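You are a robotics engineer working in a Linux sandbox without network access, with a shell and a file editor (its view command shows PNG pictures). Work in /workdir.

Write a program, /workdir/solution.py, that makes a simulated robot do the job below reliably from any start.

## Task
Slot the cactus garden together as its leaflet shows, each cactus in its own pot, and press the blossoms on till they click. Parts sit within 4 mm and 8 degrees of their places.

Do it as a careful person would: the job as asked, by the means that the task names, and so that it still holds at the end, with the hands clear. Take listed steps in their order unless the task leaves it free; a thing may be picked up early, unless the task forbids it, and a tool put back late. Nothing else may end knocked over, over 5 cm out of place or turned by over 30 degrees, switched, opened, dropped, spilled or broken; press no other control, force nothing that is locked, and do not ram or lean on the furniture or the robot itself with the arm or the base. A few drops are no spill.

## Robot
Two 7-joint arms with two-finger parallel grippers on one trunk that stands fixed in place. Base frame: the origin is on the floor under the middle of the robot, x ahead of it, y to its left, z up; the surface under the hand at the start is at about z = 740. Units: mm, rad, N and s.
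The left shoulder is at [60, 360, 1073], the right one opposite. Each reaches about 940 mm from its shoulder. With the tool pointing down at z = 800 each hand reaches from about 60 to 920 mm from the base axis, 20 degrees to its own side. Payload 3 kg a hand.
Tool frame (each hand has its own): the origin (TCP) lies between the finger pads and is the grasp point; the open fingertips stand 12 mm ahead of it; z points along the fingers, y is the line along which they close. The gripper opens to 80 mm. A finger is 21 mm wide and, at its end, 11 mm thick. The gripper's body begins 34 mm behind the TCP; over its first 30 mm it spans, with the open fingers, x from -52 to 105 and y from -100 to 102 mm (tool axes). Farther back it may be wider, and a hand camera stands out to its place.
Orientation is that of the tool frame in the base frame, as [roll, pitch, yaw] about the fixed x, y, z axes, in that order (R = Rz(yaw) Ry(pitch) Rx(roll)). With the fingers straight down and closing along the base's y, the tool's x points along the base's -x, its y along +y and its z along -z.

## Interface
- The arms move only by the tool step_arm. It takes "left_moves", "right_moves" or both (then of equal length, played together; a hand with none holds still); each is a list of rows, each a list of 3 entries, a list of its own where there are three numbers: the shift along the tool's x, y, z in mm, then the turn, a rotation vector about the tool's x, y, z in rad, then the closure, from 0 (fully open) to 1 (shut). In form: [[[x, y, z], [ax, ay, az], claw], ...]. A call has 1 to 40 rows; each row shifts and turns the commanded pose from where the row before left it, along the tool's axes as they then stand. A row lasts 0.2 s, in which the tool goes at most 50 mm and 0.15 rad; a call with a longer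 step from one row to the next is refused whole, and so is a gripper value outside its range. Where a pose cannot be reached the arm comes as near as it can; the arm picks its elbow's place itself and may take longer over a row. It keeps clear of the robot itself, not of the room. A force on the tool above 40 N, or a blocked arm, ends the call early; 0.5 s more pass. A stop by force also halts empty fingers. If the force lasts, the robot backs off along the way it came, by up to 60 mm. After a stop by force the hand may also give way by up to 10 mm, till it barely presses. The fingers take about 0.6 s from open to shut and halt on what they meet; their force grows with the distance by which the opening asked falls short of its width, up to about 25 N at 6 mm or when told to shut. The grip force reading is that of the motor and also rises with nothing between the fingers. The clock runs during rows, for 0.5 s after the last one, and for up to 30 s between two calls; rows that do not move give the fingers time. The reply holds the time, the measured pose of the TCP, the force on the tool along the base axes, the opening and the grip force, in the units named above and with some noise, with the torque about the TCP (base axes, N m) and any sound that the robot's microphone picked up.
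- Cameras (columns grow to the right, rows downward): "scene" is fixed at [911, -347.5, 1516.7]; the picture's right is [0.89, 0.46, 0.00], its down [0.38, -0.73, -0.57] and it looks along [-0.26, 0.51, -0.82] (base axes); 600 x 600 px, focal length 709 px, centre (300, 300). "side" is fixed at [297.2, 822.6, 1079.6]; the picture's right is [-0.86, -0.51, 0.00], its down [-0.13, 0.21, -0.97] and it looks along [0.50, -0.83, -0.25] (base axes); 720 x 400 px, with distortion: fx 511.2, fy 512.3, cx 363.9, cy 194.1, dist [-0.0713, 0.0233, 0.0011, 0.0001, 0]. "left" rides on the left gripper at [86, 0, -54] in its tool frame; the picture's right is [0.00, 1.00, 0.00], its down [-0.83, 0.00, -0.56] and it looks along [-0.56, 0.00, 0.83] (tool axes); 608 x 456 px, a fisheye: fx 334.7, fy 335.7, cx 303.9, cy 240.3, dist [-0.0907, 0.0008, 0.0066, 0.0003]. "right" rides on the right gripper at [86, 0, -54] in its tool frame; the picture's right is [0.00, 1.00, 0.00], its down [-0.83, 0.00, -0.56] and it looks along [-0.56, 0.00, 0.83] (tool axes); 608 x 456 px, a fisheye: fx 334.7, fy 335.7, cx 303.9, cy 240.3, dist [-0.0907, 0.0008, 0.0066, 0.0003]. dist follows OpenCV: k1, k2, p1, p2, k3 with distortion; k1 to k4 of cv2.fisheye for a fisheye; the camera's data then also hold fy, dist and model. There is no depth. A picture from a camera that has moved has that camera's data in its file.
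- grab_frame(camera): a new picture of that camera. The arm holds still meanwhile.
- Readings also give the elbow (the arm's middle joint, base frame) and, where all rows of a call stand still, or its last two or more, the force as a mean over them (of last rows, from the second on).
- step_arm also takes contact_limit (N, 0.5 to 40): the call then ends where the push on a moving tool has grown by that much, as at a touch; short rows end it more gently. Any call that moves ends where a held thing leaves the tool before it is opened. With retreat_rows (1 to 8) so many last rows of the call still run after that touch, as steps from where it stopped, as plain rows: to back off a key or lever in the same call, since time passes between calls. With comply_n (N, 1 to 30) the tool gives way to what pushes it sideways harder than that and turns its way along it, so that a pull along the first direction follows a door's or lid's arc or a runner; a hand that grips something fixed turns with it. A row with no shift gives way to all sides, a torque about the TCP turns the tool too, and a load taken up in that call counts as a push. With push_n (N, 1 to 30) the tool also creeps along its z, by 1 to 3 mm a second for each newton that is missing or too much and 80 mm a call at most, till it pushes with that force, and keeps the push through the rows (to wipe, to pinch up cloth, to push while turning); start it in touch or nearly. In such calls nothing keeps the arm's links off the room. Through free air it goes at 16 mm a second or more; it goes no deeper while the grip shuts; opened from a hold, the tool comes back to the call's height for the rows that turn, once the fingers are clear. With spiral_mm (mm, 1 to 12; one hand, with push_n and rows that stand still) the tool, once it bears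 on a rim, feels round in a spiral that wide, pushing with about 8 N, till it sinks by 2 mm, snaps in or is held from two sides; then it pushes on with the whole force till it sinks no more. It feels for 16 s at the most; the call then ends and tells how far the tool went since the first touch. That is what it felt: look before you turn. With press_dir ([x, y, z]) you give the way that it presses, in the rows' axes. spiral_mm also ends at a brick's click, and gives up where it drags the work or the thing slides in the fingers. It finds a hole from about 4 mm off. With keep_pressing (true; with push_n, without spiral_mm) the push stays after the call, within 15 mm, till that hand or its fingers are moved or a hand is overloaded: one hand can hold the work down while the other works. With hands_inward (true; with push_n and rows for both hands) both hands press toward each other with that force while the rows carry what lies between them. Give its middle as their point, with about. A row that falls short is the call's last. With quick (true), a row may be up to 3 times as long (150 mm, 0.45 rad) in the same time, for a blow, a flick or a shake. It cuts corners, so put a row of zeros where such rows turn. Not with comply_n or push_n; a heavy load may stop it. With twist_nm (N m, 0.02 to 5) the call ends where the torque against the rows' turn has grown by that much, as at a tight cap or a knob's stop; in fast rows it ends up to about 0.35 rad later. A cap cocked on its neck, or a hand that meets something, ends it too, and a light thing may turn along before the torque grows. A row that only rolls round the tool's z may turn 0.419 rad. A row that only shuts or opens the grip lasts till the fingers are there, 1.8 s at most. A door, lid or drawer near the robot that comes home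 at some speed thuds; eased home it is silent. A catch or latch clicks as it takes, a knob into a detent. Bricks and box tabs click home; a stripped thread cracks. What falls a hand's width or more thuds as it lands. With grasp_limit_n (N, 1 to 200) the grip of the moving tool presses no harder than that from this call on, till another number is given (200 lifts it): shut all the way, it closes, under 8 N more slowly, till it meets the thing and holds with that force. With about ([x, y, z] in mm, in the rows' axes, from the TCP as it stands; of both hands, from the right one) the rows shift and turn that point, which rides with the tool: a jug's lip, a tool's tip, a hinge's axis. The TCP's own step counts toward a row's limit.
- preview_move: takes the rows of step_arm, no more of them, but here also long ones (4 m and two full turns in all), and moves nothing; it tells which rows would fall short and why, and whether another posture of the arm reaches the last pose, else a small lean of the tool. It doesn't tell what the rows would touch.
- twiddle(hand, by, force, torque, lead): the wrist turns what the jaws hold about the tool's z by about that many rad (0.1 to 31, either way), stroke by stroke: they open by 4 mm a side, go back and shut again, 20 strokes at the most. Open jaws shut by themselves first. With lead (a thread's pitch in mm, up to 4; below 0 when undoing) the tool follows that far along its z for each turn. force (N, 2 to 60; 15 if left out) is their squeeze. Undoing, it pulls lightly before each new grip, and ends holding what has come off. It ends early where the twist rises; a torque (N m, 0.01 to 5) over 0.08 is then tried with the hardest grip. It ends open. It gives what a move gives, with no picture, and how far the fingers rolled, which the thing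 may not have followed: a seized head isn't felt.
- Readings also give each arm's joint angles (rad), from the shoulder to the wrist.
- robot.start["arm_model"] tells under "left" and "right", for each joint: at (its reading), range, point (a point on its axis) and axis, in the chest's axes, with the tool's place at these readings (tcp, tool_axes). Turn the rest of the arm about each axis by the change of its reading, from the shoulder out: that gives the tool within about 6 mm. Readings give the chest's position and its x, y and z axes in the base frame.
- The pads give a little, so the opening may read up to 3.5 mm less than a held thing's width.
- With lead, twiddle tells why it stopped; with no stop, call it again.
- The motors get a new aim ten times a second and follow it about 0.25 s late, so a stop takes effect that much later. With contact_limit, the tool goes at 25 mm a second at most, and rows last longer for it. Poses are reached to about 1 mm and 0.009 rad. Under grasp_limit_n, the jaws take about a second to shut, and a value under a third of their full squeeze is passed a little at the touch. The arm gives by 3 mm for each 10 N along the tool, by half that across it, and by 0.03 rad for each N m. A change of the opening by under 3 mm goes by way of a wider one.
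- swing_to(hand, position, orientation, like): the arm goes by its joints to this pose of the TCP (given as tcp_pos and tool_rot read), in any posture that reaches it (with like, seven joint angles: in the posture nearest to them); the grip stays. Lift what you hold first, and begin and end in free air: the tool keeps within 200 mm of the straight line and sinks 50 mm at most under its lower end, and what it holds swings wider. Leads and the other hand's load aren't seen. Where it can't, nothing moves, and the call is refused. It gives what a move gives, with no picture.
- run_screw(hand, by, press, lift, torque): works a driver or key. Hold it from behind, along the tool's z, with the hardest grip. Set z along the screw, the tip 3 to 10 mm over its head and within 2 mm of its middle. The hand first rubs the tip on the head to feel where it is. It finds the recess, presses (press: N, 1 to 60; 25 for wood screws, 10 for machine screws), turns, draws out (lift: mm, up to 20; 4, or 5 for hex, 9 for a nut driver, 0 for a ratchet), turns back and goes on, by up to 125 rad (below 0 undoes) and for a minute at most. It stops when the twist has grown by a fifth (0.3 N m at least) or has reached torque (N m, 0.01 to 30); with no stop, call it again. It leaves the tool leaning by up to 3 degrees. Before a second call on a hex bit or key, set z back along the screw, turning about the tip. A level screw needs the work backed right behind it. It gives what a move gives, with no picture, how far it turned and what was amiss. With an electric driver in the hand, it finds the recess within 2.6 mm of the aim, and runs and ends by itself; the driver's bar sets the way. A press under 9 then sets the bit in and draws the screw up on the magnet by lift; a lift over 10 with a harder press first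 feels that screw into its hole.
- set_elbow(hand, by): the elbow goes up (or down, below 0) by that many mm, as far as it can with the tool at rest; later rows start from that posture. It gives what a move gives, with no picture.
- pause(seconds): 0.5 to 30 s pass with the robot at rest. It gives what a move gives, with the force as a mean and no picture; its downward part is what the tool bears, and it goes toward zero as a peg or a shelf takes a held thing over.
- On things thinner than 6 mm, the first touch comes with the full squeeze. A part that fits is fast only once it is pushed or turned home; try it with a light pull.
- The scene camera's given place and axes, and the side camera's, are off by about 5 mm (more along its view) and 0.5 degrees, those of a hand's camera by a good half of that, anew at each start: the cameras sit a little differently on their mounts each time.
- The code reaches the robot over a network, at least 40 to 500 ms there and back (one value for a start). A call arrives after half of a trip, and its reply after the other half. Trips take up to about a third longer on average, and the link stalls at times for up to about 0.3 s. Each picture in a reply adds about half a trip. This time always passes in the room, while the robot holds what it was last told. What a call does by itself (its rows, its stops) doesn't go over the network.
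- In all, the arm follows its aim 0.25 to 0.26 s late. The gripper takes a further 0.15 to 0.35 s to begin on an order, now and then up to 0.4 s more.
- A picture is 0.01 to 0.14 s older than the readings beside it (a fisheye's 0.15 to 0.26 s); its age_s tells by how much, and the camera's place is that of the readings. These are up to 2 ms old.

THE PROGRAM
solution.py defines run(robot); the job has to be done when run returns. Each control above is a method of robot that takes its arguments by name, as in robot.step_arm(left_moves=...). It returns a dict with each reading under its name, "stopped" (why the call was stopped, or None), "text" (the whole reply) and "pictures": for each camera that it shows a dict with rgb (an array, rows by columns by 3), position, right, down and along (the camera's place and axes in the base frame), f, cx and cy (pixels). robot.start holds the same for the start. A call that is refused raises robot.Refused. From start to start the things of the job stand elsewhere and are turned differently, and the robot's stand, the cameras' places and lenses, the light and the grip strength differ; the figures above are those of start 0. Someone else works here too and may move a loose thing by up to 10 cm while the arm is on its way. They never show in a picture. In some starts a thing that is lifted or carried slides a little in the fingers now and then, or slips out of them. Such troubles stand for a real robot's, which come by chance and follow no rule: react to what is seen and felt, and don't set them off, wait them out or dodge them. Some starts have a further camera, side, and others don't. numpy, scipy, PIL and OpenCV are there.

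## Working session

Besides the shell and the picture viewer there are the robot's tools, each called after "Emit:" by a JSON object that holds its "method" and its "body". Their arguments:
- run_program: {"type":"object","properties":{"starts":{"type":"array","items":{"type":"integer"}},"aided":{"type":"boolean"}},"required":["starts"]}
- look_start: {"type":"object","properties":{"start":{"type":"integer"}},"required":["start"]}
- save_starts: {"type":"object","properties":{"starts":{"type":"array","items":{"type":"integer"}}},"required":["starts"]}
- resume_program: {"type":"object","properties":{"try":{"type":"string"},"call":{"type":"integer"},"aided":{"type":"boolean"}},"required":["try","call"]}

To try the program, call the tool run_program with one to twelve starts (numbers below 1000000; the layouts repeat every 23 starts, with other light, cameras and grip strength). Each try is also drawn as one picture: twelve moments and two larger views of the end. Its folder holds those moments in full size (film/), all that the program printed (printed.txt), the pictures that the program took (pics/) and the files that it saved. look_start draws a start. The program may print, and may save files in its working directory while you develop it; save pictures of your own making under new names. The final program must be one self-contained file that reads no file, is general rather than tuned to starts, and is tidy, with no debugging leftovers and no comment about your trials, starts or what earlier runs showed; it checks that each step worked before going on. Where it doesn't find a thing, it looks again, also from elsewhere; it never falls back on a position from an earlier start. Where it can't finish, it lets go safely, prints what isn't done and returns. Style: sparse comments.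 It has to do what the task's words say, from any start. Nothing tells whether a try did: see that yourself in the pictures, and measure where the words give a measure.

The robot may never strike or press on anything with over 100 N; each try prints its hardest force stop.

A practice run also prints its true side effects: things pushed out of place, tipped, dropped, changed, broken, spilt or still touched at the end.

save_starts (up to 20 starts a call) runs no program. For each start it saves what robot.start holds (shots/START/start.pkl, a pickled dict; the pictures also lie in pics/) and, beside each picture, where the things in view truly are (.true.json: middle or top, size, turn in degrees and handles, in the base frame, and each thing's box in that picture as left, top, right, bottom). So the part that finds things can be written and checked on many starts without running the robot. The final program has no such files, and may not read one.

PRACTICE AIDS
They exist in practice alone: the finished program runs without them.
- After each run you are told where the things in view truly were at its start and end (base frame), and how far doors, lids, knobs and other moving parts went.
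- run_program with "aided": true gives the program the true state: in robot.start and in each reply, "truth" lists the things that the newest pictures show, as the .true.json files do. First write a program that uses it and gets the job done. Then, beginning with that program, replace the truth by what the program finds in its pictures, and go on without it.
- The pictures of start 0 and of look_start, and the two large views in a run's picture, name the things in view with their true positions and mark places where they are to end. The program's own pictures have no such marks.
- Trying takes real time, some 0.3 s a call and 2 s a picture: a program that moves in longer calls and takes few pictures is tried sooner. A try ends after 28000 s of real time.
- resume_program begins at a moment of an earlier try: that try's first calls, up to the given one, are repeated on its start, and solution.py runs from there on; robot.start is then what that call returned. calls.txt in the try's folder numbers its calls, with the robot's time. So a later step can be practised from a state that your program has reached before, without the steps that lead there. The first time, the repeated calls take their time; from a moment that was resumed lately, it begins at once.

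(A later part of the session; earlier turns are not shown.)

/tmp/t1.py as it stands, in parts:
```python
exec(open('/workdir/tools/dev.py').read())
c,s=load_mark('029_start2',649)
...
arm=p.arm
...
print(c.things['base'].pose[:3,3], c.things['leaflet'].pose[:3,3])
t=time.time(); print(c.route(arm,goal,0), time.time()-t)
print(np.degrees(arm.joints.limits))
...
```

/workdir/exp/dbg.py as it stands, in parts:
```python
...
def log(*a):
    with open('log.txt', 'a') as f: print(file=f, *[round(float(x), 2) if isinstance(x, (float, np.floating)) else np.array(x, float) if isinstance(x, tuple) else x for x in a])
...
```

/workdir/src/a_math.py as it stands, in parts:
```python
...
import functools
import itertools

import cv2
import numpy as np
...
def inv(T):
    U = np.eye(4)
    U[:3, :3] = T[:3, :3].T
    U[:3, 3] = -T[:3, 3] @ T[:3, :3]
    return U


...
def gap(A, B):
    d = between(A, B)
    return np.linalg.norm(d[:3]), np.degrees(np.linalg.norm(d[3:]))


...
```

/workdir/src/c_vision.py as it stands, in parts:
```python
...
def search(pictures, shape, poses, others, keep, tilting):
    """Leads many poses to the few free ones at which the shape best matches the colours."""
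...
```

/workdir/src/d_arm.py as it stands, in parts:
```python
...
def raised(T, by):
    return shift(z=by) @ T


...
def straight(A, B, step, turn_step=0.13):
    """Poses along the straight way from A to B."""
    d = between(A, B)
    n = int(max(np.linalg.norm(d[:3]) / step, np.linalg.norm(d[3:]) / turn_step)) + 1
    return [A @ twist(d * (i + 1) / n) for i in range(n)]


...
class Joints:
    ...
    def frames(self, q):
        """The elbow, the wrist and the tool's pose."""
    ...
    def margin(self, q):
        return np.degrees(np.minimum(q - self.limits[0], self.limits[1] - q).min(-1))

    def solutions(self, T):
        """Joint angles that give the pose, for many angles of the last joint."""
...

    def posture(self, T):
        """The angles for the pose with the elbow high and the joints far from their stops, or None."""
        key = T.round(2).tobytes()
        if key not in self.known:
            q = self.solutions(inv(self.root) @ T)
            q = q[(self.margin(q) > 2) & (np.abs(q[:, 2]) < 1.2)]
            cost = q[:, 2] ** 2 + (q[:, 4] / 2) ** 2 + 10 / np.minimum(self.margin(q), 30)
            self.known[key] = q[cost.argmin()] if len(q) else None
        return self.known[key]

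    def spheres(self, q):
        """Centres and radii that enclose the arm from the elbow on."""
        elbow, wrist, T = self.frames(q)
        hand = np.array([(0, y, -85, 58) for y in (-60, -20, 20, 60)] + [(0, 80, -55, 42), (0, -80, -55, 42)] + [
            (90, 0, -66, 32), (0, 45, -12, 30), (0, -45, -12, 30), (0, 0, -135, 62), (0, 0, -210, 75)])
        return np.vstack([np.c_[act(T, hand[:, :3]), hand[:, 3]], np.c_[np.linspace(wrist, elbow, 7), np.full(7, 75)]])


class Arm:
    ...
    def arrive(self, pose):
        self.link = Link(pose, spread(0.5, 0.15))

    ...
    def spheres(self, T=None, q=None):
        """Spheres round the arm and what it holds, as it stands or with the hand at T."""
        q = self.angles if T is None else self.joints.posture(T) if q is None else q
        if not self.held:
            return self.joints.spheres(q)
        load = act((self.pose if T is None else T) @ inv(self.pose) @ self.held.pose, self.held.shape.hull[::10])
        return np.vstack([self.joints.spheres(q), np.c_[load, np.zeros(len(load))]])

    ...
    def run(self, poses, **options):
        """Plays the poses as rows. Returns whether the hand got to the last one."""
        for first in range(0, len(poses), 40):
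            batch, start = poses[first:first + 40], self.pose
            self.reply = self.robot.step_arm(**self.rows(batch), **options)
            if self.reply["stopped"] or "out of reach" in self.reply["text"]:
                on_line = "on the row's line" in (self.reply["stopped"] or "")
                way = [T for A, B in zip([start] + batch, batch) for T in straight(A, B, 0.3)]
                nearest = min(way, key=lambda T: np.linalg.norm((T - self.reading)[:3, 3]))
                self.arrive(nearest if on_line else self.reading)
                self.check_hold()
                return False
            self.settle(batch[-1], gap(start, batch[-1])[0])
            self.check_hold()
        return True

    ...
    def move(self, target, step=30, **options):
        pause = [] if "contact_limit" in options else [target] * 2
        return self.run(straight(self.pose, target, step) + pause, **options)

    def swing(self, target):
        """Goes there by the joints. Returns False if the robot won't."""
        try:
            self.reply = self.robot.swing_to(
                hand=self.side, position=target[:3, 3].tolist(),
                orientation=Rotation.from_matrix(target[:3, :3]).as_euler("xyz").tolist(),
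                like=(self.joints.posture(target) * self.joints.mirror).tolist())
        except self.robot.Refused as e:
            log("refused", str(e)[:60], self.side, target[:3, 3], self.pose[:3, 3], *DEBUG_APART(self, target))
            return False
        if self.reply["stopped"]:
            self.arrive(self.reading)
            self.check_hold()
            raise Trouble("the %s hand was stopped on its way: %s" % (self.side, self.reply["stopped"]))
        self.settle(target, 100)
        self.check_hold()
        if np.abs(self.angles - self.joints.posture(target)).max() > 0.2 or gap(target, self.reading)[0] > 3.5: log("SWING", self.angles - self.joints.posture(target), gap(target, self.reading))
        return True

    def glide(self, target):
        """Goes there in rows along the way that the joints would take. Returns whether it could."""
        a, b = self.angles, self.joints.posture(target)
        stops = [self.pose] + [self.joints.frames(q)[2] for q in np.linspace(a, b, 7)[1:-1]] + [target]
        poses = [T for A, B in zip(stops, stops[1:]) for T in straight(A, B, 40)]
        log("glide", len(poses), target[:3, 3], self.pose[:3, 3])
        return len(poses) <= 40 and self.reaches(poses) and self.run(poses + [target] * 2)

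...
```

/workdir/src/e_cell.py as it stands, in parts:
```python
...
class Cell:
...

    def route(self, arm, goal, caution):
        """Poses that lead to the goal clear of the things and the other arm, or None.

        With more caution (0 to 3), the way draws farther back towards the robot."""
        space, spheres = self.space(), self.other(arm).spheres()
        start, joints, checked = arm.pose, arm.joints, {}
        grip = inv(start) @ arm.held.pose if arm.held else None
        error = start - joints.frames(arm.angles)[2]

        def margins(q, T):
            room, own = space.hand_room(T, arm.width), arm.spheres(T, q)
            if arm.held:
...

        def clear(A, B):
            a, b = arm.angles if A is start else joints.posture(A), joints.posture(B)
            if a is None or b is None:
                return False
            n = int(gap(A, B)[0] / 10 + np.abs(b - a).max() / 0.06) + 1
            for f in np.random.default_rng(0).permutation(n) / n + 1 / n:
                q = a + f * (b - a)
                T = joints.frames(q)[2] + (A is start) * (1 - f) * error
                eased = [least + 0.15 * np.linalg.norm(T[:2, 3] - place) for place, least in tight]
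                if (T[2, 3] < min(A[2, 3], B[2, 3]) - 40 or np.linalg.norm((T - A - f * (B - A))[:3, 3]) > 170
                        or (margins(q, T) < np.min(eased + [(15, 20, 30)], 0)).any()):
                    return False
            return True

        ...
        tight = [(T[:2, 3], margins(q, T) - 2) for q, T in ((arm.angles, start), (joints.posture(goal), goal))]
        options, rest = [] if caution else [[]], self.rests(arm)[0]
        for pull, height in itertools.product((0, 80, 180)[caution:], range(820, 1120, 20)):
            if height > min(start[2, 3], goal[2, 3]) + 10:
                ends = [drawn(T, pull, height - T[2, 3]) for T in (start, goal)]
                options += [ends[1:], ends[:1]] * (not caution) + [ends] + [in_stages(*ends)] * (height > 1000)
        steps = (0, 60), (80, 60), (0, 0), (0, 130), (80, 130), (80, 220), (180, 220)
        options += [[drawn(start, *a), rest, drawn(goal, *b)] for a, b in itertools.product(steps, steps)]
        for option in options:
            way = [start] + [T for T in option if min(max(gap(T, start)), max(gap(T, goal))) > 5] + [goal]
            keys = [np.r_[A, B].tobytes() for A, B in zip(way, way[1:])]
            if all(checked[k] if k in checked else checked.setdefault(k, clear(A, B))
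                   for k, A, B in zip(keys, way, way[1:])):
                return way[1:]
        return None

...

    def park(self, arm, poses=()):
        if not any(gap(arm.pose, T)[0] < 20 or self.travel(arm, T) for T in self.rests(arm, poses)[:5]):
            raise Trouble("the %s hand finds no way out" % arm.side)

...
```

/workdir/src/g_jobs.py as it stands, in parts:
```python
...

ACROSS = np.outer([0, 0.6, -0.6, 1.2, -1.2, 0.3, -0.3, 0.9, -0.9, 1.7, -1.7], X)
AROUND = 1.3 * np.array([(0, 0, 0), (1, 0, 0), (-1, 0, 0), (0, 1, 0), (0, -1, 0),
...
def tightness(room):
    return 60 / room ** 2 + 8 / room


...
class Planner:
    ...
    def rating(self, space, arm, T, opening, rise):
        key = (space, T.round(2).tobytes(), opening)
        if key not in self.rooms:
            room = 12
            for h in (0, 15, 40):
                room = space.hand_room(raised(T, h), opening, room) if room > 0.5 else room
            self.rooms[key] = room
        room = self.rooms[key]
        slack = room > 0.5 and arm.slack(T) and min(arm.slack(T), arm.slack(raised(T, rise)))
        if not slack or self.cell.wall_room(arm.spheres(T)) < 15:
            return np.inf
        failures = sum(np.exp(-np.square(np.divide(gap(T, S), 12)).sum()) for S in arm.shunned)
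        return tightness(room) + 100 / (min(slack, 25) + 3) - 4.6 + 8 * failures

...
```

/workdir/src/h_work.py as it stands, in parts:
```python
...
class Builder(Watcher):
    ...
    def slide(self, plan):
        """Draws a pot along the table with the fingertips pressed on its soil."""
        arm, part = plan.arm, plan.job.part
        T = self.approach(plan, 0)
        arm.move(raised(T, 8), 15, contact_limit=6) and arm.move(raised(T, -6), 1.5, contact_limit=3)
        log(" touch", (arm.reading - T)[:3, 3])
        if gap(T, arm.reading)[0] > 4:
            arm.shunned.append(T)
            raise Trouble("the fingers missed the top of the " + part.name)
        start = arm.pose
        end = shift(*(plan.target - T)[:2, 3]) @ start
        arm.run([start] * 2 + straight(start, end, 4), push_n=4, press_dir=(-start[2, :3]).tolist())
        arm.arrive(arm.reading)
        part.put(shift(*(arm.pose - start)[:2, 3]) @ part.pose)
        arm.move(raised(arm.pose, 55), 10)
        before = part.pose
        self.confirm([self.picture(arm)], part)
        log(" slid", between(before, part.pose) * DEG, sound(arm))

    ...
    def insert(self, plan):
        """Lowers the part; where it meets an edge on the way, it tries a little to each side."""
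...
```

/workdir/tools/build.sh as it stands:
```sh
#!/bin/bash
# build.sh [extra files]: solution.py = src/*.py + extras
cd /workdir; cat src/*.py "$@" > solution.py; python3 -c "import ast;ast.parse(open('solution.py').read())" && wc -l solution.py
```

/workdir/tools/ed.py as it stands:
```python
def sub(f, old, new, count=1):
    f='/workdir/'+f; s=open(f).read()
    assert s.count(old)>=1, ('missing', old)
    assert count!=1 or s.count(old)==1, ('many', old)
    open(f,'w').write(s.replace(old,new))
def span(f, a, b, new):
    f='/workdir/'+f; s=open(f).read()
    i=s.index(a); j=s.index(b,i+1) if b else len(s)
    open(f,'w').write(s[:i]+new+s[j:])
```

```bash
cd /workdir && for n in $(seq 181 222); do grep -A1 "^$n " runs/029_start2/replies.txt | tail -1 | tr '|' '\n' | grep -E 'left_tcp|left_joint|left_elbow|left_tool|left_torque' | cut -d: -f2 | tr '\n' ' ' | sed "s/^/$n/"; echo; done | grep -v '^$'; head -c 1500 runs/029_start2/calls.txt | tail -c 500; grep -E '^ *19[3-5]' runs/029_start2/calls.txt | cut -c1-1500
```

```text
181 [748.3, -0.2, 806.9]   [-3.14, -0.034, 1.58]   [0.03, 0.03, -0.01]   [0.48, 1.112, 0.01, 0.99, -0.047, 1.058, -1.054]   [344.6, 211.0, 1137.1]  
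182 [748.2, -0.2, 806.7]   [-3.14, -0.034, 1.58]   [0.0, -0.01, 0.01]   [0.48, 1.112, 0.012, 0.991, -0.047, 1.058, -1.054]   [344.6, 211.0, 1137.1]  
185 [750.5, 1.1, 805.5]   [-3.14, -0.034, 1.58]   [0.01, 0.01, 0.01]   [0.48, 1.122, 0.012, 0.976, -0.047, 1.063, -1.054]   [343.5, 213.1, 1135.3]  
186 [750.4, 1.2, 805.0]   [-3.14, -0.034, 1.58]   [0.01, -0.02, 0.02]   [0.48, 1.122, 0.012, 0.976, -0.047, 1.063, -1.054]   [343.5, 213.1, 1135.3]  
188 [750.3, 1.8, 798.9]   [-3.14, -0.027, 1.577]   [0.0, 0.02, -0.03]   [0.475, 1.129, 0.016, 0.976, -0.044, 1.051, -1.061]   [347.1, 214.9, 1134.6]  
189 [750.3, 1.3, 798.6]   [-3.14, -0.027, 1.586]   [-0.08, -0.01, 0.0]   [0.475, 1.129, 0.016, 0.981, -0.044, 1.045, -1.054]   [347.1, 214.9, 1134.6]  
190 [750.5, 1.4, 795.8]   [-3.14, -0.027, 1.582]   [-0.08, 0.04, -0.07]   [0.475, 1.133, 0.017, 0.981, -0.045, 1.044, -1.054]   [344.7, 208.9, 1130.2]  
191 [750.6, 1.0, 796.7]   [-3.14, -0.03, 1.581]   [0.0, 0.0, -0.05]   [0.475, 1.141, 0.016, 0.963, -0.047, 1.054, -1.054]   [347.4, 209.5, 1129.8]  
192 [750.4, 1.1, 798.7]   [-3.141, -0.025, 1.582]   [-0.07, 0.0, -0.02]   [0.473, 1.124, 0.021, 0.991, -0.045, 1.038, -1.054]   [343.3, 213.0, 1134.9]  
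193 [748.8, 0.8, 799.0]   [-3.139, -0.025, 1.58]   [-0.01, 0.02, -0.01]   [0.473, 1.122, 0.021, 0.997, -0.047, 1.037, -1.056]   [343.2, 213.4, 1136.8]  
194 [746.9, 1.8, 798.1]   [-3.137, -0.025, 1.578]   [0.04, 0.03, 0.03]   [0.473, 1.119, 0.023, 1.0, -0.049, 1.038, -1.056]   [344.1, 212.4, 1138.3]  
195 [750.4, 0.6, 798.0]   [-3.141, -0.03, 1.578]   [-0.08, 0.03, -0.01]   [0.473, 1.126, 0.021, 0.99, -0.052, 1.042, -1.054]   [345.5, 211.1, 1137.4]  
196 [746.5, 0.5, 798.6]   [-3.141, -0.028, 1.578]   [-0.06, 0.01, 0.01]   [0.473, 1.112, 0.023, 1.016, -0.052, 1.028, -1.054]   [341.8, 212.1, 1137.8]  
197 [750.6, 0.8, 797.8]   [-3.141, -0.03, 1.578]   [-0.07, 0.04, -0.03]   [0.471, 1.131, 0.023, 0.981, -0.054, 1.045, -1.056]   [344.9, 210.9, 1132.8]  
198 [746.9, 1.2, 797.4]   [-3.141, -0.03, 1.578]   [0.02, 0.01, 0.02]   [0.473, 1.107, 0.023, 1.023, -0.054, 1.026, -1.052]   [344.4, 212.8, 1141.5]  
199 [745.9, 2.4, 815.5]   [-3.141, -0.03, 1.578]   [-0.02, 0.02, 0.01]   [0.471, 1.079, 0.024, 1.03, -0.056, 1.049, -1.052]   [340.0, 213.0, 1150.4]  
201 [745.9, 2.4, 815.5]   [-3.141, -0.03, 1.578]   [0.0, 0.0, 0.02]   [0.471, 1.079, 0.024, 1.03, -0.056, 1.047, -1.052]   [340.0, 213.0, 1150.4]  
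204 [752.1, 1.2, 805.8]   [3.137, -0.07, 1.583]   [0.01, 0.01, -0.01]   [0.49, 1.138, 0.003, 0.941, -0.077, 1.094, -1.03]   [342.4, 206.5, 1130.7]  
205 [752.0, 1.3, 805.7]   [3.137, -0.07, 1.583]   [0.01, 0.07, 0.01]   [0.49, 1.138, 0.003, 0.941, -0.077, 1.093, -1.03]   [342.4, 206.5, 1130.7]  
208 [749.9, 1.8, 805.1]   [3.141, -0.06, 1.583]   [-0.03, 0.0, 0.03]   [0.485, 1.134, 0.01, 0.951, -0.07, 1.086, -1.037]   [339.9, 209.5, 1132.6]  
209 [749.9, 1.9, 805.1]   [3.141, -0.06, 1.583]   [0.01, -0.01, 0.0]   [0.485, 1.134, 0.01, 0.951, -0.07, 1.086, -1.035]   [339.9, 209.5, 1132.6]  
211 [750.7, 0.6, 798.3]   [-3.141, -0.059, 1.581]   [0.0, 0.02, -0.05]   [0.485, 1.152, 0.01, 0.935, -0.072, 1.084, -1.035]   [342.9, 209.7, 1125.3]  
212 [751.1, -0.6, 798.0]   [-3.141, -0.059, 1.581]   [-0.02, -0.02, -0.05]   [0.483, 1.154, 0.012, 0.935, -0.072, 1.082, -1.037]   [342.9, 209.7, 1125.3]  
213 [750.7, -0.4, 797.7]   [3.141, -0.061, 1.582]   [-0.05, 0.01, 0.0]   [0.483, 1.15, 0.012, 0.942, -0.072, 1.079, -1.035]   [343.7, 208.4, 1126.1]  
214 [751.4, -0.8, 797.3]   [3.141, -0.061, 1.582]   [0.0, 0.01, 0.03]   [0.483, 1.155, 0.012, 0.934, -0.073, 1.082, -1.035]   [342.2, 206.8, 1124.6]  
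215 [747.4, 0.1, 797.8]   [3.135, -0.064, 1.578]   [0.01, 0.0, -0.01]   [0.487, 1.136, 0.01, 0.97, -0.079, 1.063, -1.033]   [344.7, 208.7, 1130.8]  
216 [750.2, 0.3, 798.9]   [-3.138, -0.057, 1.575]   [0.03, -0.01, 0.01]   [0.482, 1.15, 0.017, 0.937, -0.073, 1.086, -1.042]   [344.4, 210.9, 1126.9]  
217 [749.2, -1.7, 798.3]   [-3.141, -0.059, 1.576]   [-0.12, 0.01, -0.01]   [0.483, 1.143, 0.017, 0.951, -0.077, 1.075, -1.037]   [344.8, 207.2, 1128.1]  
218 [751.2, 0.4, 799.1]   [3.141, -0.057, 1.576]   [-0.1, -0.02, 0.01]   [0.48, 1.152, 0.019, 0.937, -0.077, 1.08, -1.04]   [344.4, 211.8, 1124.5]  
219 [747.7, 0.7, 797.3]   [-3.141, -0.059, 1.576]   [-0.04, 0.01, -0.03]   [0.482, 1.143, 0.019, 0.958, -0.079, 1.068, -1.038]   [345.1, 210.2, 1129.3]  
220 [750.9, 0.8, 798.1]   [-3.141, -0.058, 1.576]   [-0.12, 0.0, -0.03]   [0.48, 1.154, 0.019, 0.934, -0.079, 1.082, -1.04]   [345.9, 211.9, 1124.7]  
221 [746.2, -0.1, 799.2]   [-3.141, -0.058, 1.576]   [-0.09, 0.01, 0.0]   [0.482, 1.134, 0.021, 0.97, -0.08, 1.065, -1.037]   [343.8, 211.2, 1132.7]  
222 [749.4, 0.4, 813.1]   [3.14, -0.059, 1.574]   [0.0, -0.03, 0.0]   [0.482, 1.112, 0.021, 0.972, -0.082, 1.087, -1.035]   [344.2, 211.0, 1140.2]  
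tep_arm
52 129.3 s swing_to
53 132.6 s swing_to
54 133.5 s swing_to
55 133.6 s grab_frame
56 135.3 s step_arm
57 137.4 s step_arm
58 138.4 s step_arm
59 140.1 s step_arm
60 141.7 s step_arm
61 143.1 s step_arm
62 143.2 s grab_frame
63 151.4 s swing_to
64 152.8 s swing_to
65 156.8 s swing_to
66 156.9 s grab_frame
67 157.1 s grab_frame
68 159.2 s step_arm
69 160.3 s step_arm
70 160.4 s grab_frame
71 160.6 s grab_frame
72 162.2 s step_arm
73 163.2 s step_arm
74 163.3 s preview_move
75 165.3 s step_193 383.9 s step_arm
194 386.3 s step_arm
195 388.6 s step_arm
```

```bash
cd /workdir && export OMP_NUM_THREADS=1 OPENBLAS_NUM_THREADS=1 && grep -h -o 'stopped in row [0-9]* ([a-z ]*): [a-z ,;'"'"']*' runs/02[5-9]*/replies.txt | sed 's/row [0-9]*/row N/' | sort | uniq -c; grep -h -o -E '\| [^|]*(stopped|out of reach|fell short|falls short)[^|]*' runs/02[5-9]*/replies.txt | sed -E 's/[0-9.]+/N/g' | cut -c1-220 | sort | uniq -c | sort -rn | head -20; cat tools/ed.py
```

```text
    230 stopped in row N (left hand): the force on the tool changed by as much as was asked; the commanded pose now lies on the row's line, as far along as the tool got
      2 stopped in row N (left hand): the held thing left the tool; the commanded pose is now the measured one
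    125 stopped in row N (right hand): the force on the tool changed by as much as was asked; the commanded pose now lies on the row's line, as far along as the tool got
      1 stopped in row N (right hand): the held thing left the tool; the commanded pose is now the measured one
    230 | stopped in row N (left hand): the force on the tool changed by as much as was asked; the commanded pose now lies on the row's line, as far along as the tool got
    125 | stopped in row N (right hand): the force on the tool changed by as much as was asked; the commanded pose now lies on the row's line, as far along as the tool got
      2 | stopped in row N (left hand): the held thing left the tool; the commanded pose is now the measured one
      1 | stopped in row N (right hand): the held thing left the tool; the commanded pose is now the measured one
      1 | stopped (right hand): the held thing left the tool; the commanded pose is now the measured one
      1 | stopped (left hand): the held thing left the tool; the commanded pose is now the measured one
      1 | right hand out of reach, approached as far as the arm can: row N (row N: the arm is stretched; short by N mm and N rad) 
def sub(f, old, new, count=1):
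    f='/workdir/'+f; s=open(f).read()
    assert s.count(old)>=1, ('missing', old)
    assert count!=1 or s.count(old)==1, ('many', old)
    open(f,'w').write(s.replace(old,new))
def span(f, a, b, new):
    f='/workdir/'+f; s=open(f).read()
    i=s.index(a); j=s.index(b,i+1) if b else len(s)
    open(f,'w').write(s[:i]+new+s[j:])
```

```bash
cd /workdir && export OMP_NUM_THREADS=1 OPENBLAS_NUM_THREADS=1 && cat > /tmp/e1.py <<'E'
import sys; sys.path.insert(0,'/workdir/tools')
from ed import *
sub('src/a_math.py','import itertools\n','import itertools\nimport re\n')
sub('src/d_arm.py','''                on_line = "on the row's line" in (self.reply["stopped"] or "")
                way = [T for A, B in zip([start] + batch, batch) for T in straight(A, B, 0.3)]
                nearest = min(way, key=lambda T: np.linalg.norm((T - self.reading)[:3, 3]))
                self.arrive(nearest if on_line else self.reading)
''','''                on_line = re.search(r"stopped in row (\\d+).*on the row's line", self.reply["text"])
                rows = list(zip([start] + batch, batch))[:int(on_line[1])][-4:] if on_line else []
                way = [T for A, B in rows for T in straight(A, B, 0.3)] or [self.reading]
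                self.arrive(min(way, key=lambda T: np.linalg.norm((T - self.reading)[:3, 3])))
''')
span('src/d_arm.py','    def posture(self, T):','    def spheres(self, q):','''    def posture(self, T, like=None):
        """The angles for the pose, or None: elbow high, wrist bent, joints far from their stops and near to like."""
        key = T.round(2).tobytes(), like is None or like.tobytes()
        if key not in self.known:
            q = self.solutions(inv(self.root) @ T)
            q = q[(self.margin(q) > 2) & (np.abs(q[:, 2]) < 1.2)]
            cost = q[:, 2] ** 2 + (q[:, 4] / 2) ** 2 + 10 / np.minimum(self.margin(q), 30) + (0.3 - q[:, 5]).clip(0)
            cost += 0 if like is None else ((q - like) ** 2).sum(1) / 2
            self.known[key] = q[cost.argmin()] if len(q) else None
        return self.known[key]

''')
sub('src/d_arm.py','''    def swing(self, target):''','''    def swing(self, target, angles):''')
sub('src/d_arm.py','''like=(self.joints.posture(target) * self.joints.mirror).tolist())''','''like=(angles * self.joints.mirror).tolist())''')
sub('src/d_arm.py','''        if np.abs(self.angles - self.joints.posture(target)).max() > 0.2 or gap(target, self.reading)[0] > 3.5: log("SWING", self.angles - self.joints.posture(target), gap(target, self.reading))''','''        if np.abs(self.angles - angles).max() > 0.2 or gap(target, self.reading)[0] > 3.5: log("SWING", self.angles - angles, gap(target, self.reading))''')
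sub('src/d_arm.py','''    def glide(self, target):''','''    def glide(self, target, angles):''')
sub('src/d_arm.py','''        a, b = self.angles, self.joints.posture(target)
        stops = [self.pose] + [self.joints.frames(q)[2] for q in np.linspace(a, b, 7)[1:-1]] + [target]''','''        stops = [self.pose] + [self.joints.frames(q)[2] for q in np.linspace(self.angles, angles, 7)[1:-1]] + [target]''')
sub('src/e_cell.py','''    def route(self, arm, goal, caution):
        """Poses that lead to the goal clear of the things and the other arm, or None.

        With more caution (0 to 3), the way draws farther back towards the robot."""''','''    def route(self, arm, goal, caution, insist):
        """Poses and joint angles that lead to the goal clear of the things and the other arm, or None.

        With more caution (0 to 3), the way draws farther back towards the robot.
        If it insists, the arm may also keep to the posture that it has."""''')
sub('src/e_cell.py','''        def clear(A, B):
            a, b = arm.angles if A is start else joints.posture(A), joints.posture(B)
            if a is None or b is None:
                return False
''','''        def clear(A, a, B, b):
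''')
span('src/e_cell.py','''        for option in options:
            way = [start]''','''    def park(''','''        for steady, option in itertools.product((False, True)[:1 + insist], options):
            way = [(start, arm.angles)]
            for T in [T for T in option if min(max(gap(T, start)), max(gap(T, goal))) > 5] + [goal]:
                way.append((T, joints.posture(T, way[-1][1] if steady else None)))
                key = way[-1][1] is not None and np.r_[way[-2][1], way[-1][1]].tobytes()
                if key not in checked:
                    checked[key] = key and clear(*way[-2], *way[-1])
                if not checked[key]:
                    break
            else:
                return way[1:]
        return None

    def travel(self, arm, goal, insist=True):
        """Takes the hand to the goal; if the robot won't swing there by any route, then row by row."""
        for caution in (0, 1, 2, 3) if insist else (0,):
            way = self.route(arm, goal, caution, insist)
            if way is None and not caution:
                return False
            if way and all(arm.swing(*stop) for stop in way):
                return True
        way = insist and self.route(arm, goal, 0, insist)
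        return bool(way) and all(arm.swing(*stop) or arm.glide(*stop) for stop in way)

''')
sub('src/g_jobs.py','ACROSS = np.outer([0, 0.6, -0.6, 1.2, -1.2, 0.3, -0.3, 0.9, -0.9, 1.7, -1.7], X)','ACROSS = np.outer([0, 0.6, -0.6, -1.2, -1.8, -2.3, -1.5, -0.9, -0.3, 0.3, 0.9, 1.3, 1.8, 2.3], X)  # in sweeps: the joints stick')
sub('src/g_jobs.py','''        return tightness(room) + 100 / (min(slack, 25) + 3) - 4.6 + 8 * failures''','''        return tightness(room) + 100 / (min(slack, 25) + 3) - 4.6 + 8 * failures if failures < 2.5 else np.inf''')
sub('src/h_work.py','''        arm.move(raised(T, 8), 15, contact_limit=6) and arm.move(raised(T, -6), 1.5, contact_limit=3)
        log(" touch", (arm.reading - T)[:3, 3])
        if gap(T, arm.reading)[0] > 4:''','''        untouched = arm.move(raised(T, 8), 15, contact_limit=6) and arm.move(raised(T, -10), 1.5, contact_limit=3)
        log(" touch", (arm.reading - T)[:3, 3], untouched)
        if untouched or (arm.reading - T)[2, 3] > 4:''')
E
python /tmp/e1.py && sed -i 's/c.route(arm,goal,0)/[(T[:3,3],np.degrees(q).round()) for T,q in c.route(arm,goal,0,True)]/' /tmp/t1.py && python /tmp/t1.py | head -32
```

```text
r w65 t52 y-179 e0/0 r30,4 s36,48 c3
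start [606.83 224.78 831.75] [-61.71  58.1   13.12  74.03  62.4   40.11  68.98] 
goal [659.94   1.15 810.66] [-36.14  42.32   4.41 101.84 113.11  25.39  40.88] 50.887207000631115
[ 30.    29.78 204.1  406.77] [ 18.17  15.01 371.9  339.91]
0 50.887207000631115 [ 18.17  15.01 371.9  339.91] | 36.88641318287845 [ 30.    29.78 205.72 405.93]
20 53.541710199216205 [ 26.19  12.45 358.22 350.12] | 38.35942972632078 [ 30.    30.   188.07 405.93]
40 55.240250050426496 [ 25.73   8.58 345.01 351.32] | 39.58725304341054 [ 30.    30.   170.74 405.93]
60 57.177536111837384 [ 30.     8.47 332.3  351.32] | 40.58389435220632 [ 30.    30.   153.79 405.93]
100 57.603930150855945 [ 30.    18.19 308.57 351.32] | 41.460116308079364 [ 30.    30.   121.39 405.93]
150 53.83630219963787 [ 30.    30.   282.57 351.32] | 42.19779129665279 [ 30.    30.    84.7  405.93]
200 55.06870350573295 [ 30.    30.   261.42 351.32] | 41.63783751060068 [ 30.    30.    44.94 405.93]
40 0 45.38167236638646 [ 30.    14.61 386.28 368.74]
40 60 51.88550247232961 [ 30.    30.   347.91 385.51]
40 130 54.91374919162465 [ 30.    30.   309.51 385.51]
80 0 40.84657596801548 [ 30.    15.23 396.8  397.86]
80 60 47.21753585005549 [ 30.    30.   366.34 419.7 ]
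80 130 49.5159015224172 [ 30.    30.   329.52 419.7 ]
180 0 33.56753051913843 [ 30.    30.   433.14 471.16]
180 60 34.26905317617258 [ 30.    30.   420.57 501.74]
180 130 31.83877635503761 [ 30.    30.   379.02 505.18]
[704.3    1.38 739.89] [851.05  -9.41 743.57]
[(array([591.41, -40.12, 840.  ]), array([-33.,  29.,  -1., 120., 121.,  30.,  34.])), (array([659.94,   1.15, 810.66]), array([-36.,  42.,   4., 102., 113.,  25.,  41.]))] 1.156280755996704
[[-164.    -99.   -164.     37.24 -164.    -33.   -119.  ]
 [ 164.     99.    164.    174.    164.    179.    209.  ]]
-35 [-39.  47.   7.  99. 115.  25.  36.] 205
-25 [-37.  46.   6. 100. 115.  25.  38.] 204
[[ -84.   79.   69.  101.   62.  -19.   43.   14.]
 [ -84.   78.   67.  102.   58.  -18.   47.   15.]
 [ -84.   77.   66.  104.   54.  -18.   52.   15.]
 [ -84.   76.   65.  105.   50.  -17.   57.   16.]
 [ -83.   76.   64.  106.   45.  -17.   62.   16.]
 [ -83.   75.   63.  107.   41.  -17.   67.   16.]Exception ignored on flushing sys.stdout:
BrokenPipeError: [Errno 32] Broken pipe
```

```bash
cd /workdir && grep -h TROUBLE runs/02[2-9]*/log.txt | sed -E 's/(blue|orange|cream) pot/POT/; s/(broad|pegged) (round|tall|paddle)/\1 X/; s/blossom [0-9]/blossom/' | sort | uniq -c | sort -rn; grep -l 'not to be seen' runs/02[2-9]*/log.txt; grep -h -E '^ pick' runs/02[2-9]*/log.txt | tr -d '[]' | awk '{d=sqrt($2*$2+$3*$3); if (d>4) print}' | head
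```

```text
     29 TROUBLE no way to the place of the sign
     27 TROUBLE the POT is not as it was in the hand
     12 TROUBLE the POT was not where it had been
     10 TROUBLE no way to the place of the POT
      5 TROUBLE the POT won't go in
      4 TROUBLE the fingers missed the top of the POT
      3 TROUBLE the fence won't go in
      2 TROUBLE the pegged X was not where it had been
      1 TROUBLE the sign is not to be seen in its place
      1 TROUBLE the right hand was stopped on its way: stopped (left hand): the held thing left the tool; the commanded pose is now the measured one
      1 TROUBLE the right hand can't line up the blossom
      1 TROUBLE the left hand was stopped on its way: stopped (left hand): the held thing left the tool; the commanded pose is now the measured one
      1 TROUBLE the fingers met something at the sign
      1 TROUBLE the fingers met something at the blossom
      1 TROUBLE the broad X has slipped out of the hand
      1 TROUBLE the blossom has slipped out of the hand
      1 TROUBLE the POT has slipped out of the hand
      1 TROUBLE the POT did not come free
      1 TROUBLE no way to the sign
      1 TROUBLE missed the sign
runs/028_start3/log.txt
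 pick  2.6   3.09 -8.57  3.12  2.17  0.09 0.52, 0.33
 pick -0.64 -6.65  2.58 -0.04 -1.99 -0.34 0.33, 0.35
 pick -4.37  0.78  0.19  0.02  0.42  0.19 0.38, 0.68
```

```bash
cd /workdir && tools/build.sh exp/dbg.py exp/e6.py
```

```text
2324 solution.py
```

Emit:
{"method": "run_program", "body": {"starts": [37,38,44,23,24,26,28,30], "aided": true}}

```text
start 37: the program ran to its end; ended at 1173 s after 605 calls; force stops 0; side effects: none; picture: runs/030_start37/film.png
truly, at the start (base frame, mm): garden base middle [712.0, 60.0, 748.0], turned -92.0 degrees; picket fence middle [610.0, 91.0, 780.0], turned -91.0 degrees; yellow sign middle [617.0, 327.0, 768.0], turned -86.0 degrees; blue pot middle [839.0, -184.0, 756.0], turned 165.0 degrees; broad round cactus half middle [667.0, 330.0, 789.0], turned -86.0 degrees; pegged round cactus half middle [740.0, -113.0, 793.0], turned 1.0 degrees; orange pot middle [812.0, 173.0, 756.0], turned -90.0 degrees; broad tall cactus half middle [796.0, 340.0, 801.0], turned -86.0 degrees; pegged tall cactus half middle [742.0, -195.0, 806.0], turned 1.0 degrees; cream pot middle [811.0, 80.0, 756.0], turned -89.0 degrees; broad paddle cactus half middle [731.0, 335.0, 793.0], turned -86.0 degrees; pegged paddle cactus half middle [741.0, -155.0, 796.0], turned 1.0 degrees; pink blossom middle [665.0, -116.0, 769.0], turned 1.0 degrees; pink blossom middle [667.0, -196.0, 769.0], turned 1.0 degrees; pink blossom middle [629.0, -157.0, 769.0], turned 1.0 degrees; black roller middle [665.0, -294.0, 761.0], turned -90.0 degrees
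truly, at the end (base frame, mm): garden base middle [711.0, 60.0, 748.0], turned -92.0 degrees; picket fence middle [756.0, 58.0, 780.0], turned -92.0 degrees; yellow sign middle [668.0, 62.0, 762.0], turned 88.0 degrees; blue pot middle [715.0, 147.0, 766.0], turned 88.0 degrees; broad round cactus half middle [715.0, 147.0, 801.0], turned 88.0 degrees; pegged round cactus half middle [715.0, 148.0, 805.0], turned 178.0 degrees; orange pot middle [711.0, 61.0, 766.0], turned -92.0 degrees; broad tall cactus half middle [711.0, 61.0, 813.0], turned 88.0 degrees; pegged tall cactus half middle [711.0, 61.0, 818.0], turned 178.0 degrees; cream pot middle [707.0, -29.0, 766.0], turned 88.0 degrees; broad paddle cactus half middle [707.0, -29.0, 805.0], turned -93.0 degrees; pegged paddle cactus half middle [707.0, -29.0, 808.0], turned 177.0 degrees; pink blossom middle [715.0, 148.0, 853.0], turned -118.0 degrees; pink blossom middle [707.0, -29.0, 859.0], turned 38.0 degrees; pink blossom middle [711.0, 61.0, 879.0], turned -3.0 degrees; steel roller middle [655.0, -360.0, 761.0], turned -90.0 degrees
The cactus garden is complete.
calls 605 rss 416 cpu 182

start 38: the program ran to its end; ended at 1103 s after 623 calls; force stops 0; side effects: none; picture: runs/030_start38/film.png
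truly, at the start (base frame, mm): garden base middle [712.0, -9.0, 748.0], turned -87.0 degrees; picket fence middle [605.0, 24.0, 780.0], turned -93.0 degrees; yellow sign middle [633.0, 225.0, 768.0], turned -91.0 degrees; blue pot middle [812.0, -103.0, 756.0], turned -90.0 degrees; broad round cactus half middle [683.0, 224.0, 789.0], turned -91.0 degrees; pegged round cactus half middle [770.0, -194.0, 793.0], turned 6.0 degrees; orange pot middle [812.0, 73.0, 756.0], turned -90.0 degrees; broad tall cactus half middle [813.0, 222.0, 801.0], turned -91.0 degrees; pegged tall cactus half middle [779.0, -275.0, 806.0], turned 6.0 degrees; cream pot middle [812.0, -15.0, 756.0], turned -90.0 degrees; broad paddle cactus half middle [748.0, 223.0, 793.0], turned -91.0 degrees; pegged paddle cactus half middle [775.0, -236.0, 796.0], turned 6.0 degrees; pink blossom middle [696.0, -204.0, 769.0], turned 6.0 degrees; pink blossom middle [704.0, -283.0, 769.0], turned 6.0 degrees; pink blossom middle [663.0, -248.0, 769.0], turned 6.0 degrees; slotted block middle [723.0, 223.0, 751.0], turned -91.0 degrees
truly, at the end (base frame, mm): garden base middle [712.0, -10.0, 748.0], turned -87.0 degrees; picket fence middle [756.0, -8.0, 780.0], turned -87.0 degrees; yellow sign middle [668.0, -11.0, 762.0], turned -87.0 degrees; blue pot middle [707.0, 78.0, 766.0], turned 93.0 degrees; broad round cactus half middle [707.0, 78.0, 801.0], turned -87.0 degrees; pegged round cactus half middle [707.0, 77.0, 805.0], turned -177.0 degrees; orange pot middle [712.0, -10.0, 766.0], turned -87.0 degrees; broad tall cactus half middle [712.0, -10.0, 813.0], turned -87.0 degrees; pegged tall cactus half middle [711.0, -11.0, 818.0], turned 3.0 degrees; cream pot middle [716.0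, -98.0, 766.0], turned 93.0 degrees; broad paddle cactus half middle [716.0, -98.0, 805.0], turned -87.0 degrees; pegged paddle cactus half middle [716.0, -98.0, 808.0], turned 3.0 degrees; pink blossom middle [716.0, -98.0, 859.0], turned 2.0 degrees; pink blossom middle [707.0, 77.0, 853.0], turned -59.0 degrees; pink blossom middle [711.0, -11.0, 879.0], turned 5.0 degrees; steel roller middle [655.0, -460.0, 761.0], turned -90.0 degrees
The cactus garden is complete.
calls 623 rss 436 cpu 204

start 44: the program ran to its end; ended at 946 s after 552 calls; force stops 0; side effects: none; picture: runs/030_start44/film.png
truly, at the start (base frame, mm): garden base middle [710.0, 106.0, 748.0], turned -92.0 degrees; picket fence middle [604.0, 92.0, 780.0], turned -92.0 degrees; yellow sign middle [610.0, 302.0, 768.0], turned -80.0 degrees; blue pot middle [812.0, -3.0, 756.0], turned -90.0 degrees; broad round cactus half middle [659.0, 311.0, 789.0], turned -80.0 degrees; pegged round cactus half middle [733.0, -111.0, 793.0], turned 6.0 degrees; orange pot middle [809.0, 188.0, 756.0], turned -89.0 degrees; broad tall cactus half middle [787.0, 334.0, 801.0], turned -80.0 degrees; pegged tall cactus half middle [741.0, -192.0, 806.0], turned 6.0 degrees; cream pot middle [812.0, 85.0, 756.0], turned -90.0 degrees; broad paddle cactus half middle [723.0, 322.0, 793.0], turned -80.0 degrees; pegged paddle cactus half middle [738.0, -153.0, 796.0], turned 6.0 degrees; pink blossom middle [659.0, -120.0, 769.0], turned 6.0 degrees; pink blossom middle [667.0, -199.0, 769.0], turned 6.0 degrees; pink blossom middle [626.0, -163.0, 769.0], turned 6.0 degrees; black roller middle [665.0, -294.0, 761.0], turned -90.0 degrees
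truly, at the end (base frame, mm): garden base middle [710.0, 105.0, 748.0], turned -92.0 degrees; picket fence middle [754.0, 104.0, 780.0], turned -92.0 degrees; yellow sign middle [665.0, 107.0, 762.0], turned -92.0 degrees; blue pot middle [713.0, 194.0, 766.0], turned 88.0 degrees; broad round cactus half middle [712.0, 193.0, 801.0], turned -92.0 degrees; pegged round cactus half middle [712.0, 194.0, 805.0], turned -2.0 degrees; orange pot middle [710.0, 106.0, 766.0], turned 88.0 degrees; broad tall cactus half middle [710.0, 107.0, 813.0], turned -92.0 degrees; pegged tall cactus half middle [710.0, 106.0, 818.0], turned 178.0 degrees; cream pot middle [707.0, 17.0, 766.0], turned 88.0 degrees; broad paddle cactus half middle [706.0, 16.0, 805.0], turned -92.0 degrees; pegged paddle cactus half middle [707.0, 16.0, 808.0], turned -2.0 degrees; pink blossom middle [712.0, 194.0, 853.0], turned -3.0 degrees; pink blossom middle [707.0, 16.0, 859.0], turned -2.0 degrees; pink blossom middle [710.0, 106.0, 879.0], turned -3.0 degrees; steel roller middle [655.0, -360.0, 761.0], turned -90.0 degrees
The cactus garden is complete.
calls 552 rss 558 cpu 192

start 23: the program ran to its end; ended at 942 s after 546 calls; force stops 0; side effects: none; picture: runs/030_start23/film.png
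truly, at the start (base frame, mm): garden base middle [705.0, 135.0, 748.0], turned -90.0 degrees; picket fence middle [616.0, 134.0, 780.0], turned -90.0 degrees; yellow sign middle [590.0, 358.0, 768.0], turned -80.0 degrees; blue pot middle [807.0, 73.0, 756.0], turned -85.0 degrees; broad round cactus half middle [638.0, 367.0, 789.0], turned -80.0 degrees; pegged round cactus half middle [730.0, -37.0, 793.0], turned 2.0 degrees; orange pot middle [804.0, 232.0, 756.0], turned -100.0 degrees; broad tall cactus half middle [766.0, 389.0, 801.0], turned -80.0 degrees; pegged tall cactus half middle [733.0, -118.0, 806.0], turned 2.0 degrees; cream pot middle [843.0, -128.0, 756.0], turned 11.0 degrees; broad paddle cactus half middle [702.0, 378.0, 793.0], turned -80.0 degrees; pegged paddle cactus half middle [732.0, -79.0, 796.0], turned 2.0 degrees; pink blossom middle [655.0, -41.0, 769.0], turned 2.0 degrees; pink blossom middle [658.0, -121.0, 769.0], turned 2.0 degrees; pink blossom middle [620.0, -83.0, 769.0], turned 2.0 degrees; black roller middle [665.0, -244.0, 761.0], turned -90.0 degrees
truly, at the end (base frame, mm): garden base middle [706.0, 135.0, 748.0], turned -90.0 degrees; picket fence middle [750.0, 136.0, 780.0], turned -90.0 degrees; yellow sign middle [662.0, 135.0, 762.0], turned 90.0 degrees; blue pot middle [705.0, 223.0, 766.0], turned 89.0 degrees; broad round cactus half middle [705.0, 223.0, 801.0], turned -91.0 degrees; pegged round cactus half middle [705.0, 223.0, 805.0], turned 178.0 degrees; orange pot middle [705.0, 135.0, 766.0], turned 91.0 degrees; broad tall cactus half middle [706.0, 135.0, 813.0], turned -89.0 degrees; pegged tall cactus half middle [706.0, 134.0, 818.0], turned -179.0 degrees; cream pot middle [706.0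, 48.0, 766.0], turned -90.0 degrees; broad paddle cactus half middle [706.0, 48.0, 805.0], turned 91.0 degrees; pegged paddle cactus half middle [705.0, 48.0, 808.0], turned 0.0 degrees; pink blossom middle [706.0, 134.0, 879.0], turned 6.0 degrees; pink blossom middle [705.0, 223.0, 853.0], turned 117.0 degrees; pink blossom middle [705.0, 48.0, 859.0], turned 1.0 degrees; steel roller middle [655.0, -310.0, 761.0], turned -90.0 degrees
The cactus garden is complete.
calls 546 rss 488 cpu 185

start 24: the program ran to its end; ended at 1147 s after 618 calls; force stops 0; side effects: none; picture: runs/030_start24/film.png
truly, at the start (base frame, mm): garden base middle [705.0, 35.0, 748.0], turned -90.0 degrees; picket fence middle [598.0, 62.0, 780.0], turned -84.0 degrees; yellow sign middle [629.0, 265.0, 768.0], turned -94.0 degrees; blue pot middle [805.0, -41.0, 756.0], turned -88.0 degrees; broad round cactus half middle [679.0, 262.0, 789.0], turned -94.0 degrees; pegged round cactus half middle [702.0, -157.0, 793.0], turned 5.0 degrees; orange pot middle [808.0, 134.0, 756.0], turned -97.0 degrees; broad tall cactus half middle [809.0, 253.0, 801.0], turned -94.0 degrees; pegged tall cactus half middle [710.0, -238.0, 806.0], turned 5.0 degrees; cream pot middle [812.0, 35.0, 756.0], turned -90.0 degrees; broad paddle cactus half middle [744.0, 257.0, 793.0], turned -94.0 degrees; pegged paddle cactus half middle [706.0, -198.0, 796.0], turned 5.0 degrees; pink blossom middle [628.0, -165.0, 769.0], turned 5.0 degrees; pink blossom middle [635.0, -245.0, 769.0], turned 5.0 degrees; pink blossom middle [595.0, -208.0, 769.0], turned 5.0 degrees; slotted block middle [656.0, -203.0, 753.0], turned -85.0 degrees
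truly, at the end (base frame, mm): garden base middle [705.0, 35.0, 748.0], turned -90.0 degrees; picket fence middle [749.0, 35.0, 780.0], turned -90.0 degrees; yellow sign middle [661.0, 35.0, 762.0], turned -90.0 degrees; blue pot middle [704.0, 123.0, 766.0], turned -90.0 degrees; broad round cactus half middle [704.0, 123.0, 801.0], turned 90.0 degrees; pegged round cactus half middle [704.0, 123.0, 805.0], turned 0.0 degrees; orange pot middle [705.0, 35.0, 766.0], turned -89.0 degrees; broad tall cactus half middle [705.0, 35.0, 813.0], turned 91.0 degrees; pegged tall cactus half middle [705.0, 35.0, 818.0], turned 1.0 degrees; cream pot middle [705.0, -53.0, 766.0], turned 90.0 degrees; broad paddle cactus half middle [705.0, -53.0, 805.0], turned -90.0 degrees; pegged paddle cactus half middle [705.0, -53.0, 808.0], turned -180.0 degrees; pink blossom middle [704.0, 123.0, 853.0], turned 116.0 degrees; pink blossom middle [705.0, 35.0, 879.0], turned 1.0 degrees; pink blossom middle [705.0, -53.0, 859.0], turned 0.0 degrees; steel roller middle [655.0, -410.0, 761.0], turned -90.0 degrees
Trying again: the right hand can't line up the pegged tall
Trying again: the sign doesn't seem to sit right
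The cactus garden is complete.
calls 618 rss 492 cpu 221

start 26: the program ran to its end; ended at 1001 s after 546 calls; force stops 0; side effects: none; picture: runs/030_start26/film.png
truly, at the start (base frame, mm): garden base middle [707.0, 73.0, 748.0], turned -93.0 degrees; picket fence middle [599.0, 111.0, 780.0], turned -91.0 degrees; yellow sign middle [635.0, 343.0, 768.0], turned -90.0 degrees; blue pot middle [809.0, -17.0, 756.0], turned -87.0 degrees; broad round cactus half middle [685.0, 343.0, 789.0], turned -90.0 degrees; pegged round cactus half middle [763.0, -108.0, 793.0], turned -2.0 degrees; orange pot middle [812.0, 173.0, 756.0], turned -90.0 degrees; broad tall cactus half middle [814.0, 343.0, 801.0], turned -90.0 degrees; pegged tall cactus half middle [760.0, -190.0, 806.0], turned -2.0 degrees; cream pot middle [808.0, 84.0, 756.0], turned -89.0 degrees; broad paddle cactus half middle [750.0, 343.0, 793.0], turned -90.0 degrees; pegged paddle cactus half middle [762.0, -150.0, 796.0], turned -2.0 degrees; pink blossom middle [688.0, -108.0, 769.0], turned -2.0 degrees; pink blossom middle [685.0, -187.0, 769.0], turned -2.0 degrees; pink blossom middle [650.0, -146.0, 769.0], turned -2.0 degrees; slotted block middle [712.0, -148.0, 753.0], turned -92.0 degrees
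truly, at the end (base frame, mm): garden base middle [710.0, 73.0, 748.0], turned -93.0 degrees; picket fence middle [754.0, 71.0, 780.0], turned -93.0 degrees; yellow sign middle [667.0, 75.0, 762.0], turned 87.0 degrees; blue pot middle [716.0, 160.0, 766.0], turned -93.0 degrees; broad round cactus half middle [715.0, 160.0, 801.0], turned 87.0 degrees; pegged round cactus half middle [715.0, 160.0, 805.0], turned -2.0 degrees; orange pot middle [711.0, 73.0, 766.0], turned 87.0 degrees; broad tall cactus half middle [711.0, 73.0, 813.0], turned 87.0 degrees; pegged tall cactus half middle [711.0, 73.0, 818.0], turned 177.0 degrees; cream pot middle [705.0, -16.0, 766.0], turned -93.0 degrees; broad paddle cactus half middle [705.0, -15.0, 805.0], turned -93.0 degrees; pegged paddle cactus half middle [705.0, -16.0, 808.0], turned -3.0 degrees; pink blossom middle [715.0, 160.0, 853.0], turned -21.0 degrees; pink blossom middle [711.0, 73.0, 879.0], turned 52.0 degrees; pink blossom middle [705.0, -16.0, 859.0], turned -3.0 degrees; steel roller middle [655.0, -360.0, 761.0], turned -90.0 degrees
The cactus garden is complete.
calls 546 rss 464 cpu 165

start 28: the program ran to its end; ended at 1313 s after 725 calls; force stops 0; side effects: none; picture: runs/030_start28/film.png
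truly, at the start (base frame, mm): garden base middle [705.0, 35.0, 748.0], turned -90.0 degrees; picket fence middle [604.0, -35.0, 780.0], turned -89.0 degrees; yellow sign middle [597.0, 288.0, 768.0], turned -89.0 degrees; blue pot middle [801.0, -59.0, 756.0], turned -90.0 degrees; broad round cactus half middle [646.0, 289.0, 789.0], turned -89.0 degrees; pegged round cactus half middle [777.0, -144.0, 793.0], turned 6.0 degrees; orange pot middle [888.0, 299.0, 756.0], turned -139.0 degrees; broad tall cactus half middle [776.0, 291.0, 801.0], turned -89.0 degrees; pegged tall cactus half middle [785.0, -225.0, 806.0], turned 6.0 degrees; cream pot middle [812.0, 35.0, 756.0], turned -90.0 degrees; broad paddle cactus half middle [711.0, 290.0, 793.0], turned -89.0 degrees; pegged paddle cactus half middle [781.0, -186.0, 796.0], turned 6.0 degrees; pink blossom middle [702.0, -154.0, 769.0], turned 6.0 degrees; pink blossom middle [710.0, -233.0, 769.0], turned 6.0 degrees; pink blossom middle [669.0, -197.0, 769.0], turned 6.0 degrees; black roller middle [665.0, -344.0, 761.0], turned -90.0 degrees
truly, at the end (base frame, mm): garden base middle [706.0, 35.0, 748.0], turned -90.0 degrees; picket fence middle [749.0, 35.0, 780.0], turned -90.0 degrees; yellow sign middle [662.0, 34.0, 762.0], turned 90.0 degrees; blue pot middle [705.0, 123.0, 766.0], turned -90.0 degrees; broad round cactus half middle [705.0, 124.0, 801.0], turned 90.0 degrees; pegged round cactus half middle [705.0, 124.0, 805.0], turned 0.0 degrees; orange pot middle [705.0, 35.0, 766.0], turned 90.0 degrees; broad tall cactus half middle [705.0, 35.0, 813.0], turned 90.0 degrees; pegged tall cactus half middle [705.0, 35.0, 818.0], turned 180.0 degrees; cream pot middle [705.0, -54.0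, 766.0], turned 90.0 degrees; broad paddle cactus half middle [705.0, -53.0, 805.0], turned 90.0 degrees; pegged paddle cactus half middle [704.0, -54.0, 808.0], turned 0.0 degrees; pink blossom middle [704.0, -54.0, 859.0], turned -1.0 degrees; pink blossom middle [705.0, 124.0, 853.0], turned -59.0 degrees; pink blossom middle [705.0, 35.0, 879.0], turned -180.0 degrees; steel roller middle [655.0, -410.0, 761.0], turned -90.0 degrees
Trying again: the sign doesn't seem to sit right
Trying again: the sign doesn't seem to sit right
Trying again: the fingers met something at the sign
The cactus garden is complete.
calls 725 rss 407 cpu 218

start 30: the program ran to its end; ended at 1207 s after 593 calls; force stops 0; side effects: none; picture: runs/030_start30/film.png
truly, at the start (base frame, mm): garden base middle [712.0, -14.0, 748.0], turned -89.0 degrees; picket fence middle [602.0, -39.0, 780.0], turned -99.0 degrees; yellow sign middle [602.0, 199.0, 768.0], turned -82.0 degrees; blue pot middle [812.0, -103.0, 756.0], turned -90.0 degrees; broad round cactus half middle [651.0, 205.0, 789.0], turned -82.0 degrees; pegged round cactus half middle [712.0, -200.0, 793.0], turned 10.0 degrees; orange pot middle [885.0, 246.0, 756.0], turned -109.0 degrees; broad tall cactus half middle [780.0, 223.0, 801.0], turned -82.0 degrees; pegged tall cactus half middle [726.0, -280.0, 806.0], turned 10.0 degrees; cream pot middle [812.0, -15.0, 756.0], turned -90.0 degrees; broad paddle cactus half middle [715.0, 214.0, 793.0], turned -82.0 degrees; pegged paddle cactus half middle [719.0, -241.0, 796.0], turned 10.0 degrees; pink blossom middle [638.0, -215.0, 769.0], turned 10.0 degrees; pink blossom middle [652.0, -293.0, 769.0], turned 10.0 degrees; pink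 blossom middle [609.0, -260.0, 769.0], turned 10.0 degrees; slotted block middle [691.0, 211.0, 751.0], turned -82.0 degrees
truly, at the end (base frame, mm): garden base middle [712.0, -13.0, 748.0], turned -89.0 degrees; picket fence middle [756.0, -12.0, 780.0], turned -89.0 degrees; yellow sign middle [668.0, -14.0, 762.0], turned -89.0 degrees; blue pot middle [711.0, 74.0, 766.0], turned -89.0 degrees; broad round cactus half middle [711.0, 74.0, 801.0], turned -89.0 degrees; pegged round cactus half middle [711.0, 74.0, 805.0], turned 1.0 degrees; orange pot middle [713.0, -14.0, 766.0], turned -89.0 degrees; broad tall cactus half middle [713.0, -14.0, 813.0], turned -89.0 degrees; pegged tall cactus half middle [713.0, -14.0, 818.0], turned 1.0 degrees; cream pot middle [714.0, -102.0, 766.0], turned 91.0 degrees; broad paddle cactus half middle [715.0, -102.0, 805.0], turned 91.0 degrees; pegged paddle cactus half middle [715.0, -102.0, 808.0], turned 1.0 degrees; pink blossom middle [711.0, 74.0, 853.0], turned -123.0 degrees; pink blossom middle [713.0, -14.0, 879.0], turned 1.0 degrees; pink blossom middle [715.0, -102.0, 859.0], turned 180.0 degrees; steel roller middle [655.0, -460.0, 761.0], turned -90.0 degrees
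Trying again: the cream pot is not to be seen in its place
Trying again: the fingers met something at the cream pot
Trying again: the fingers met something at the orange pot
The cactus garden is complete.
calls 593 rss 422 cpu 234
```

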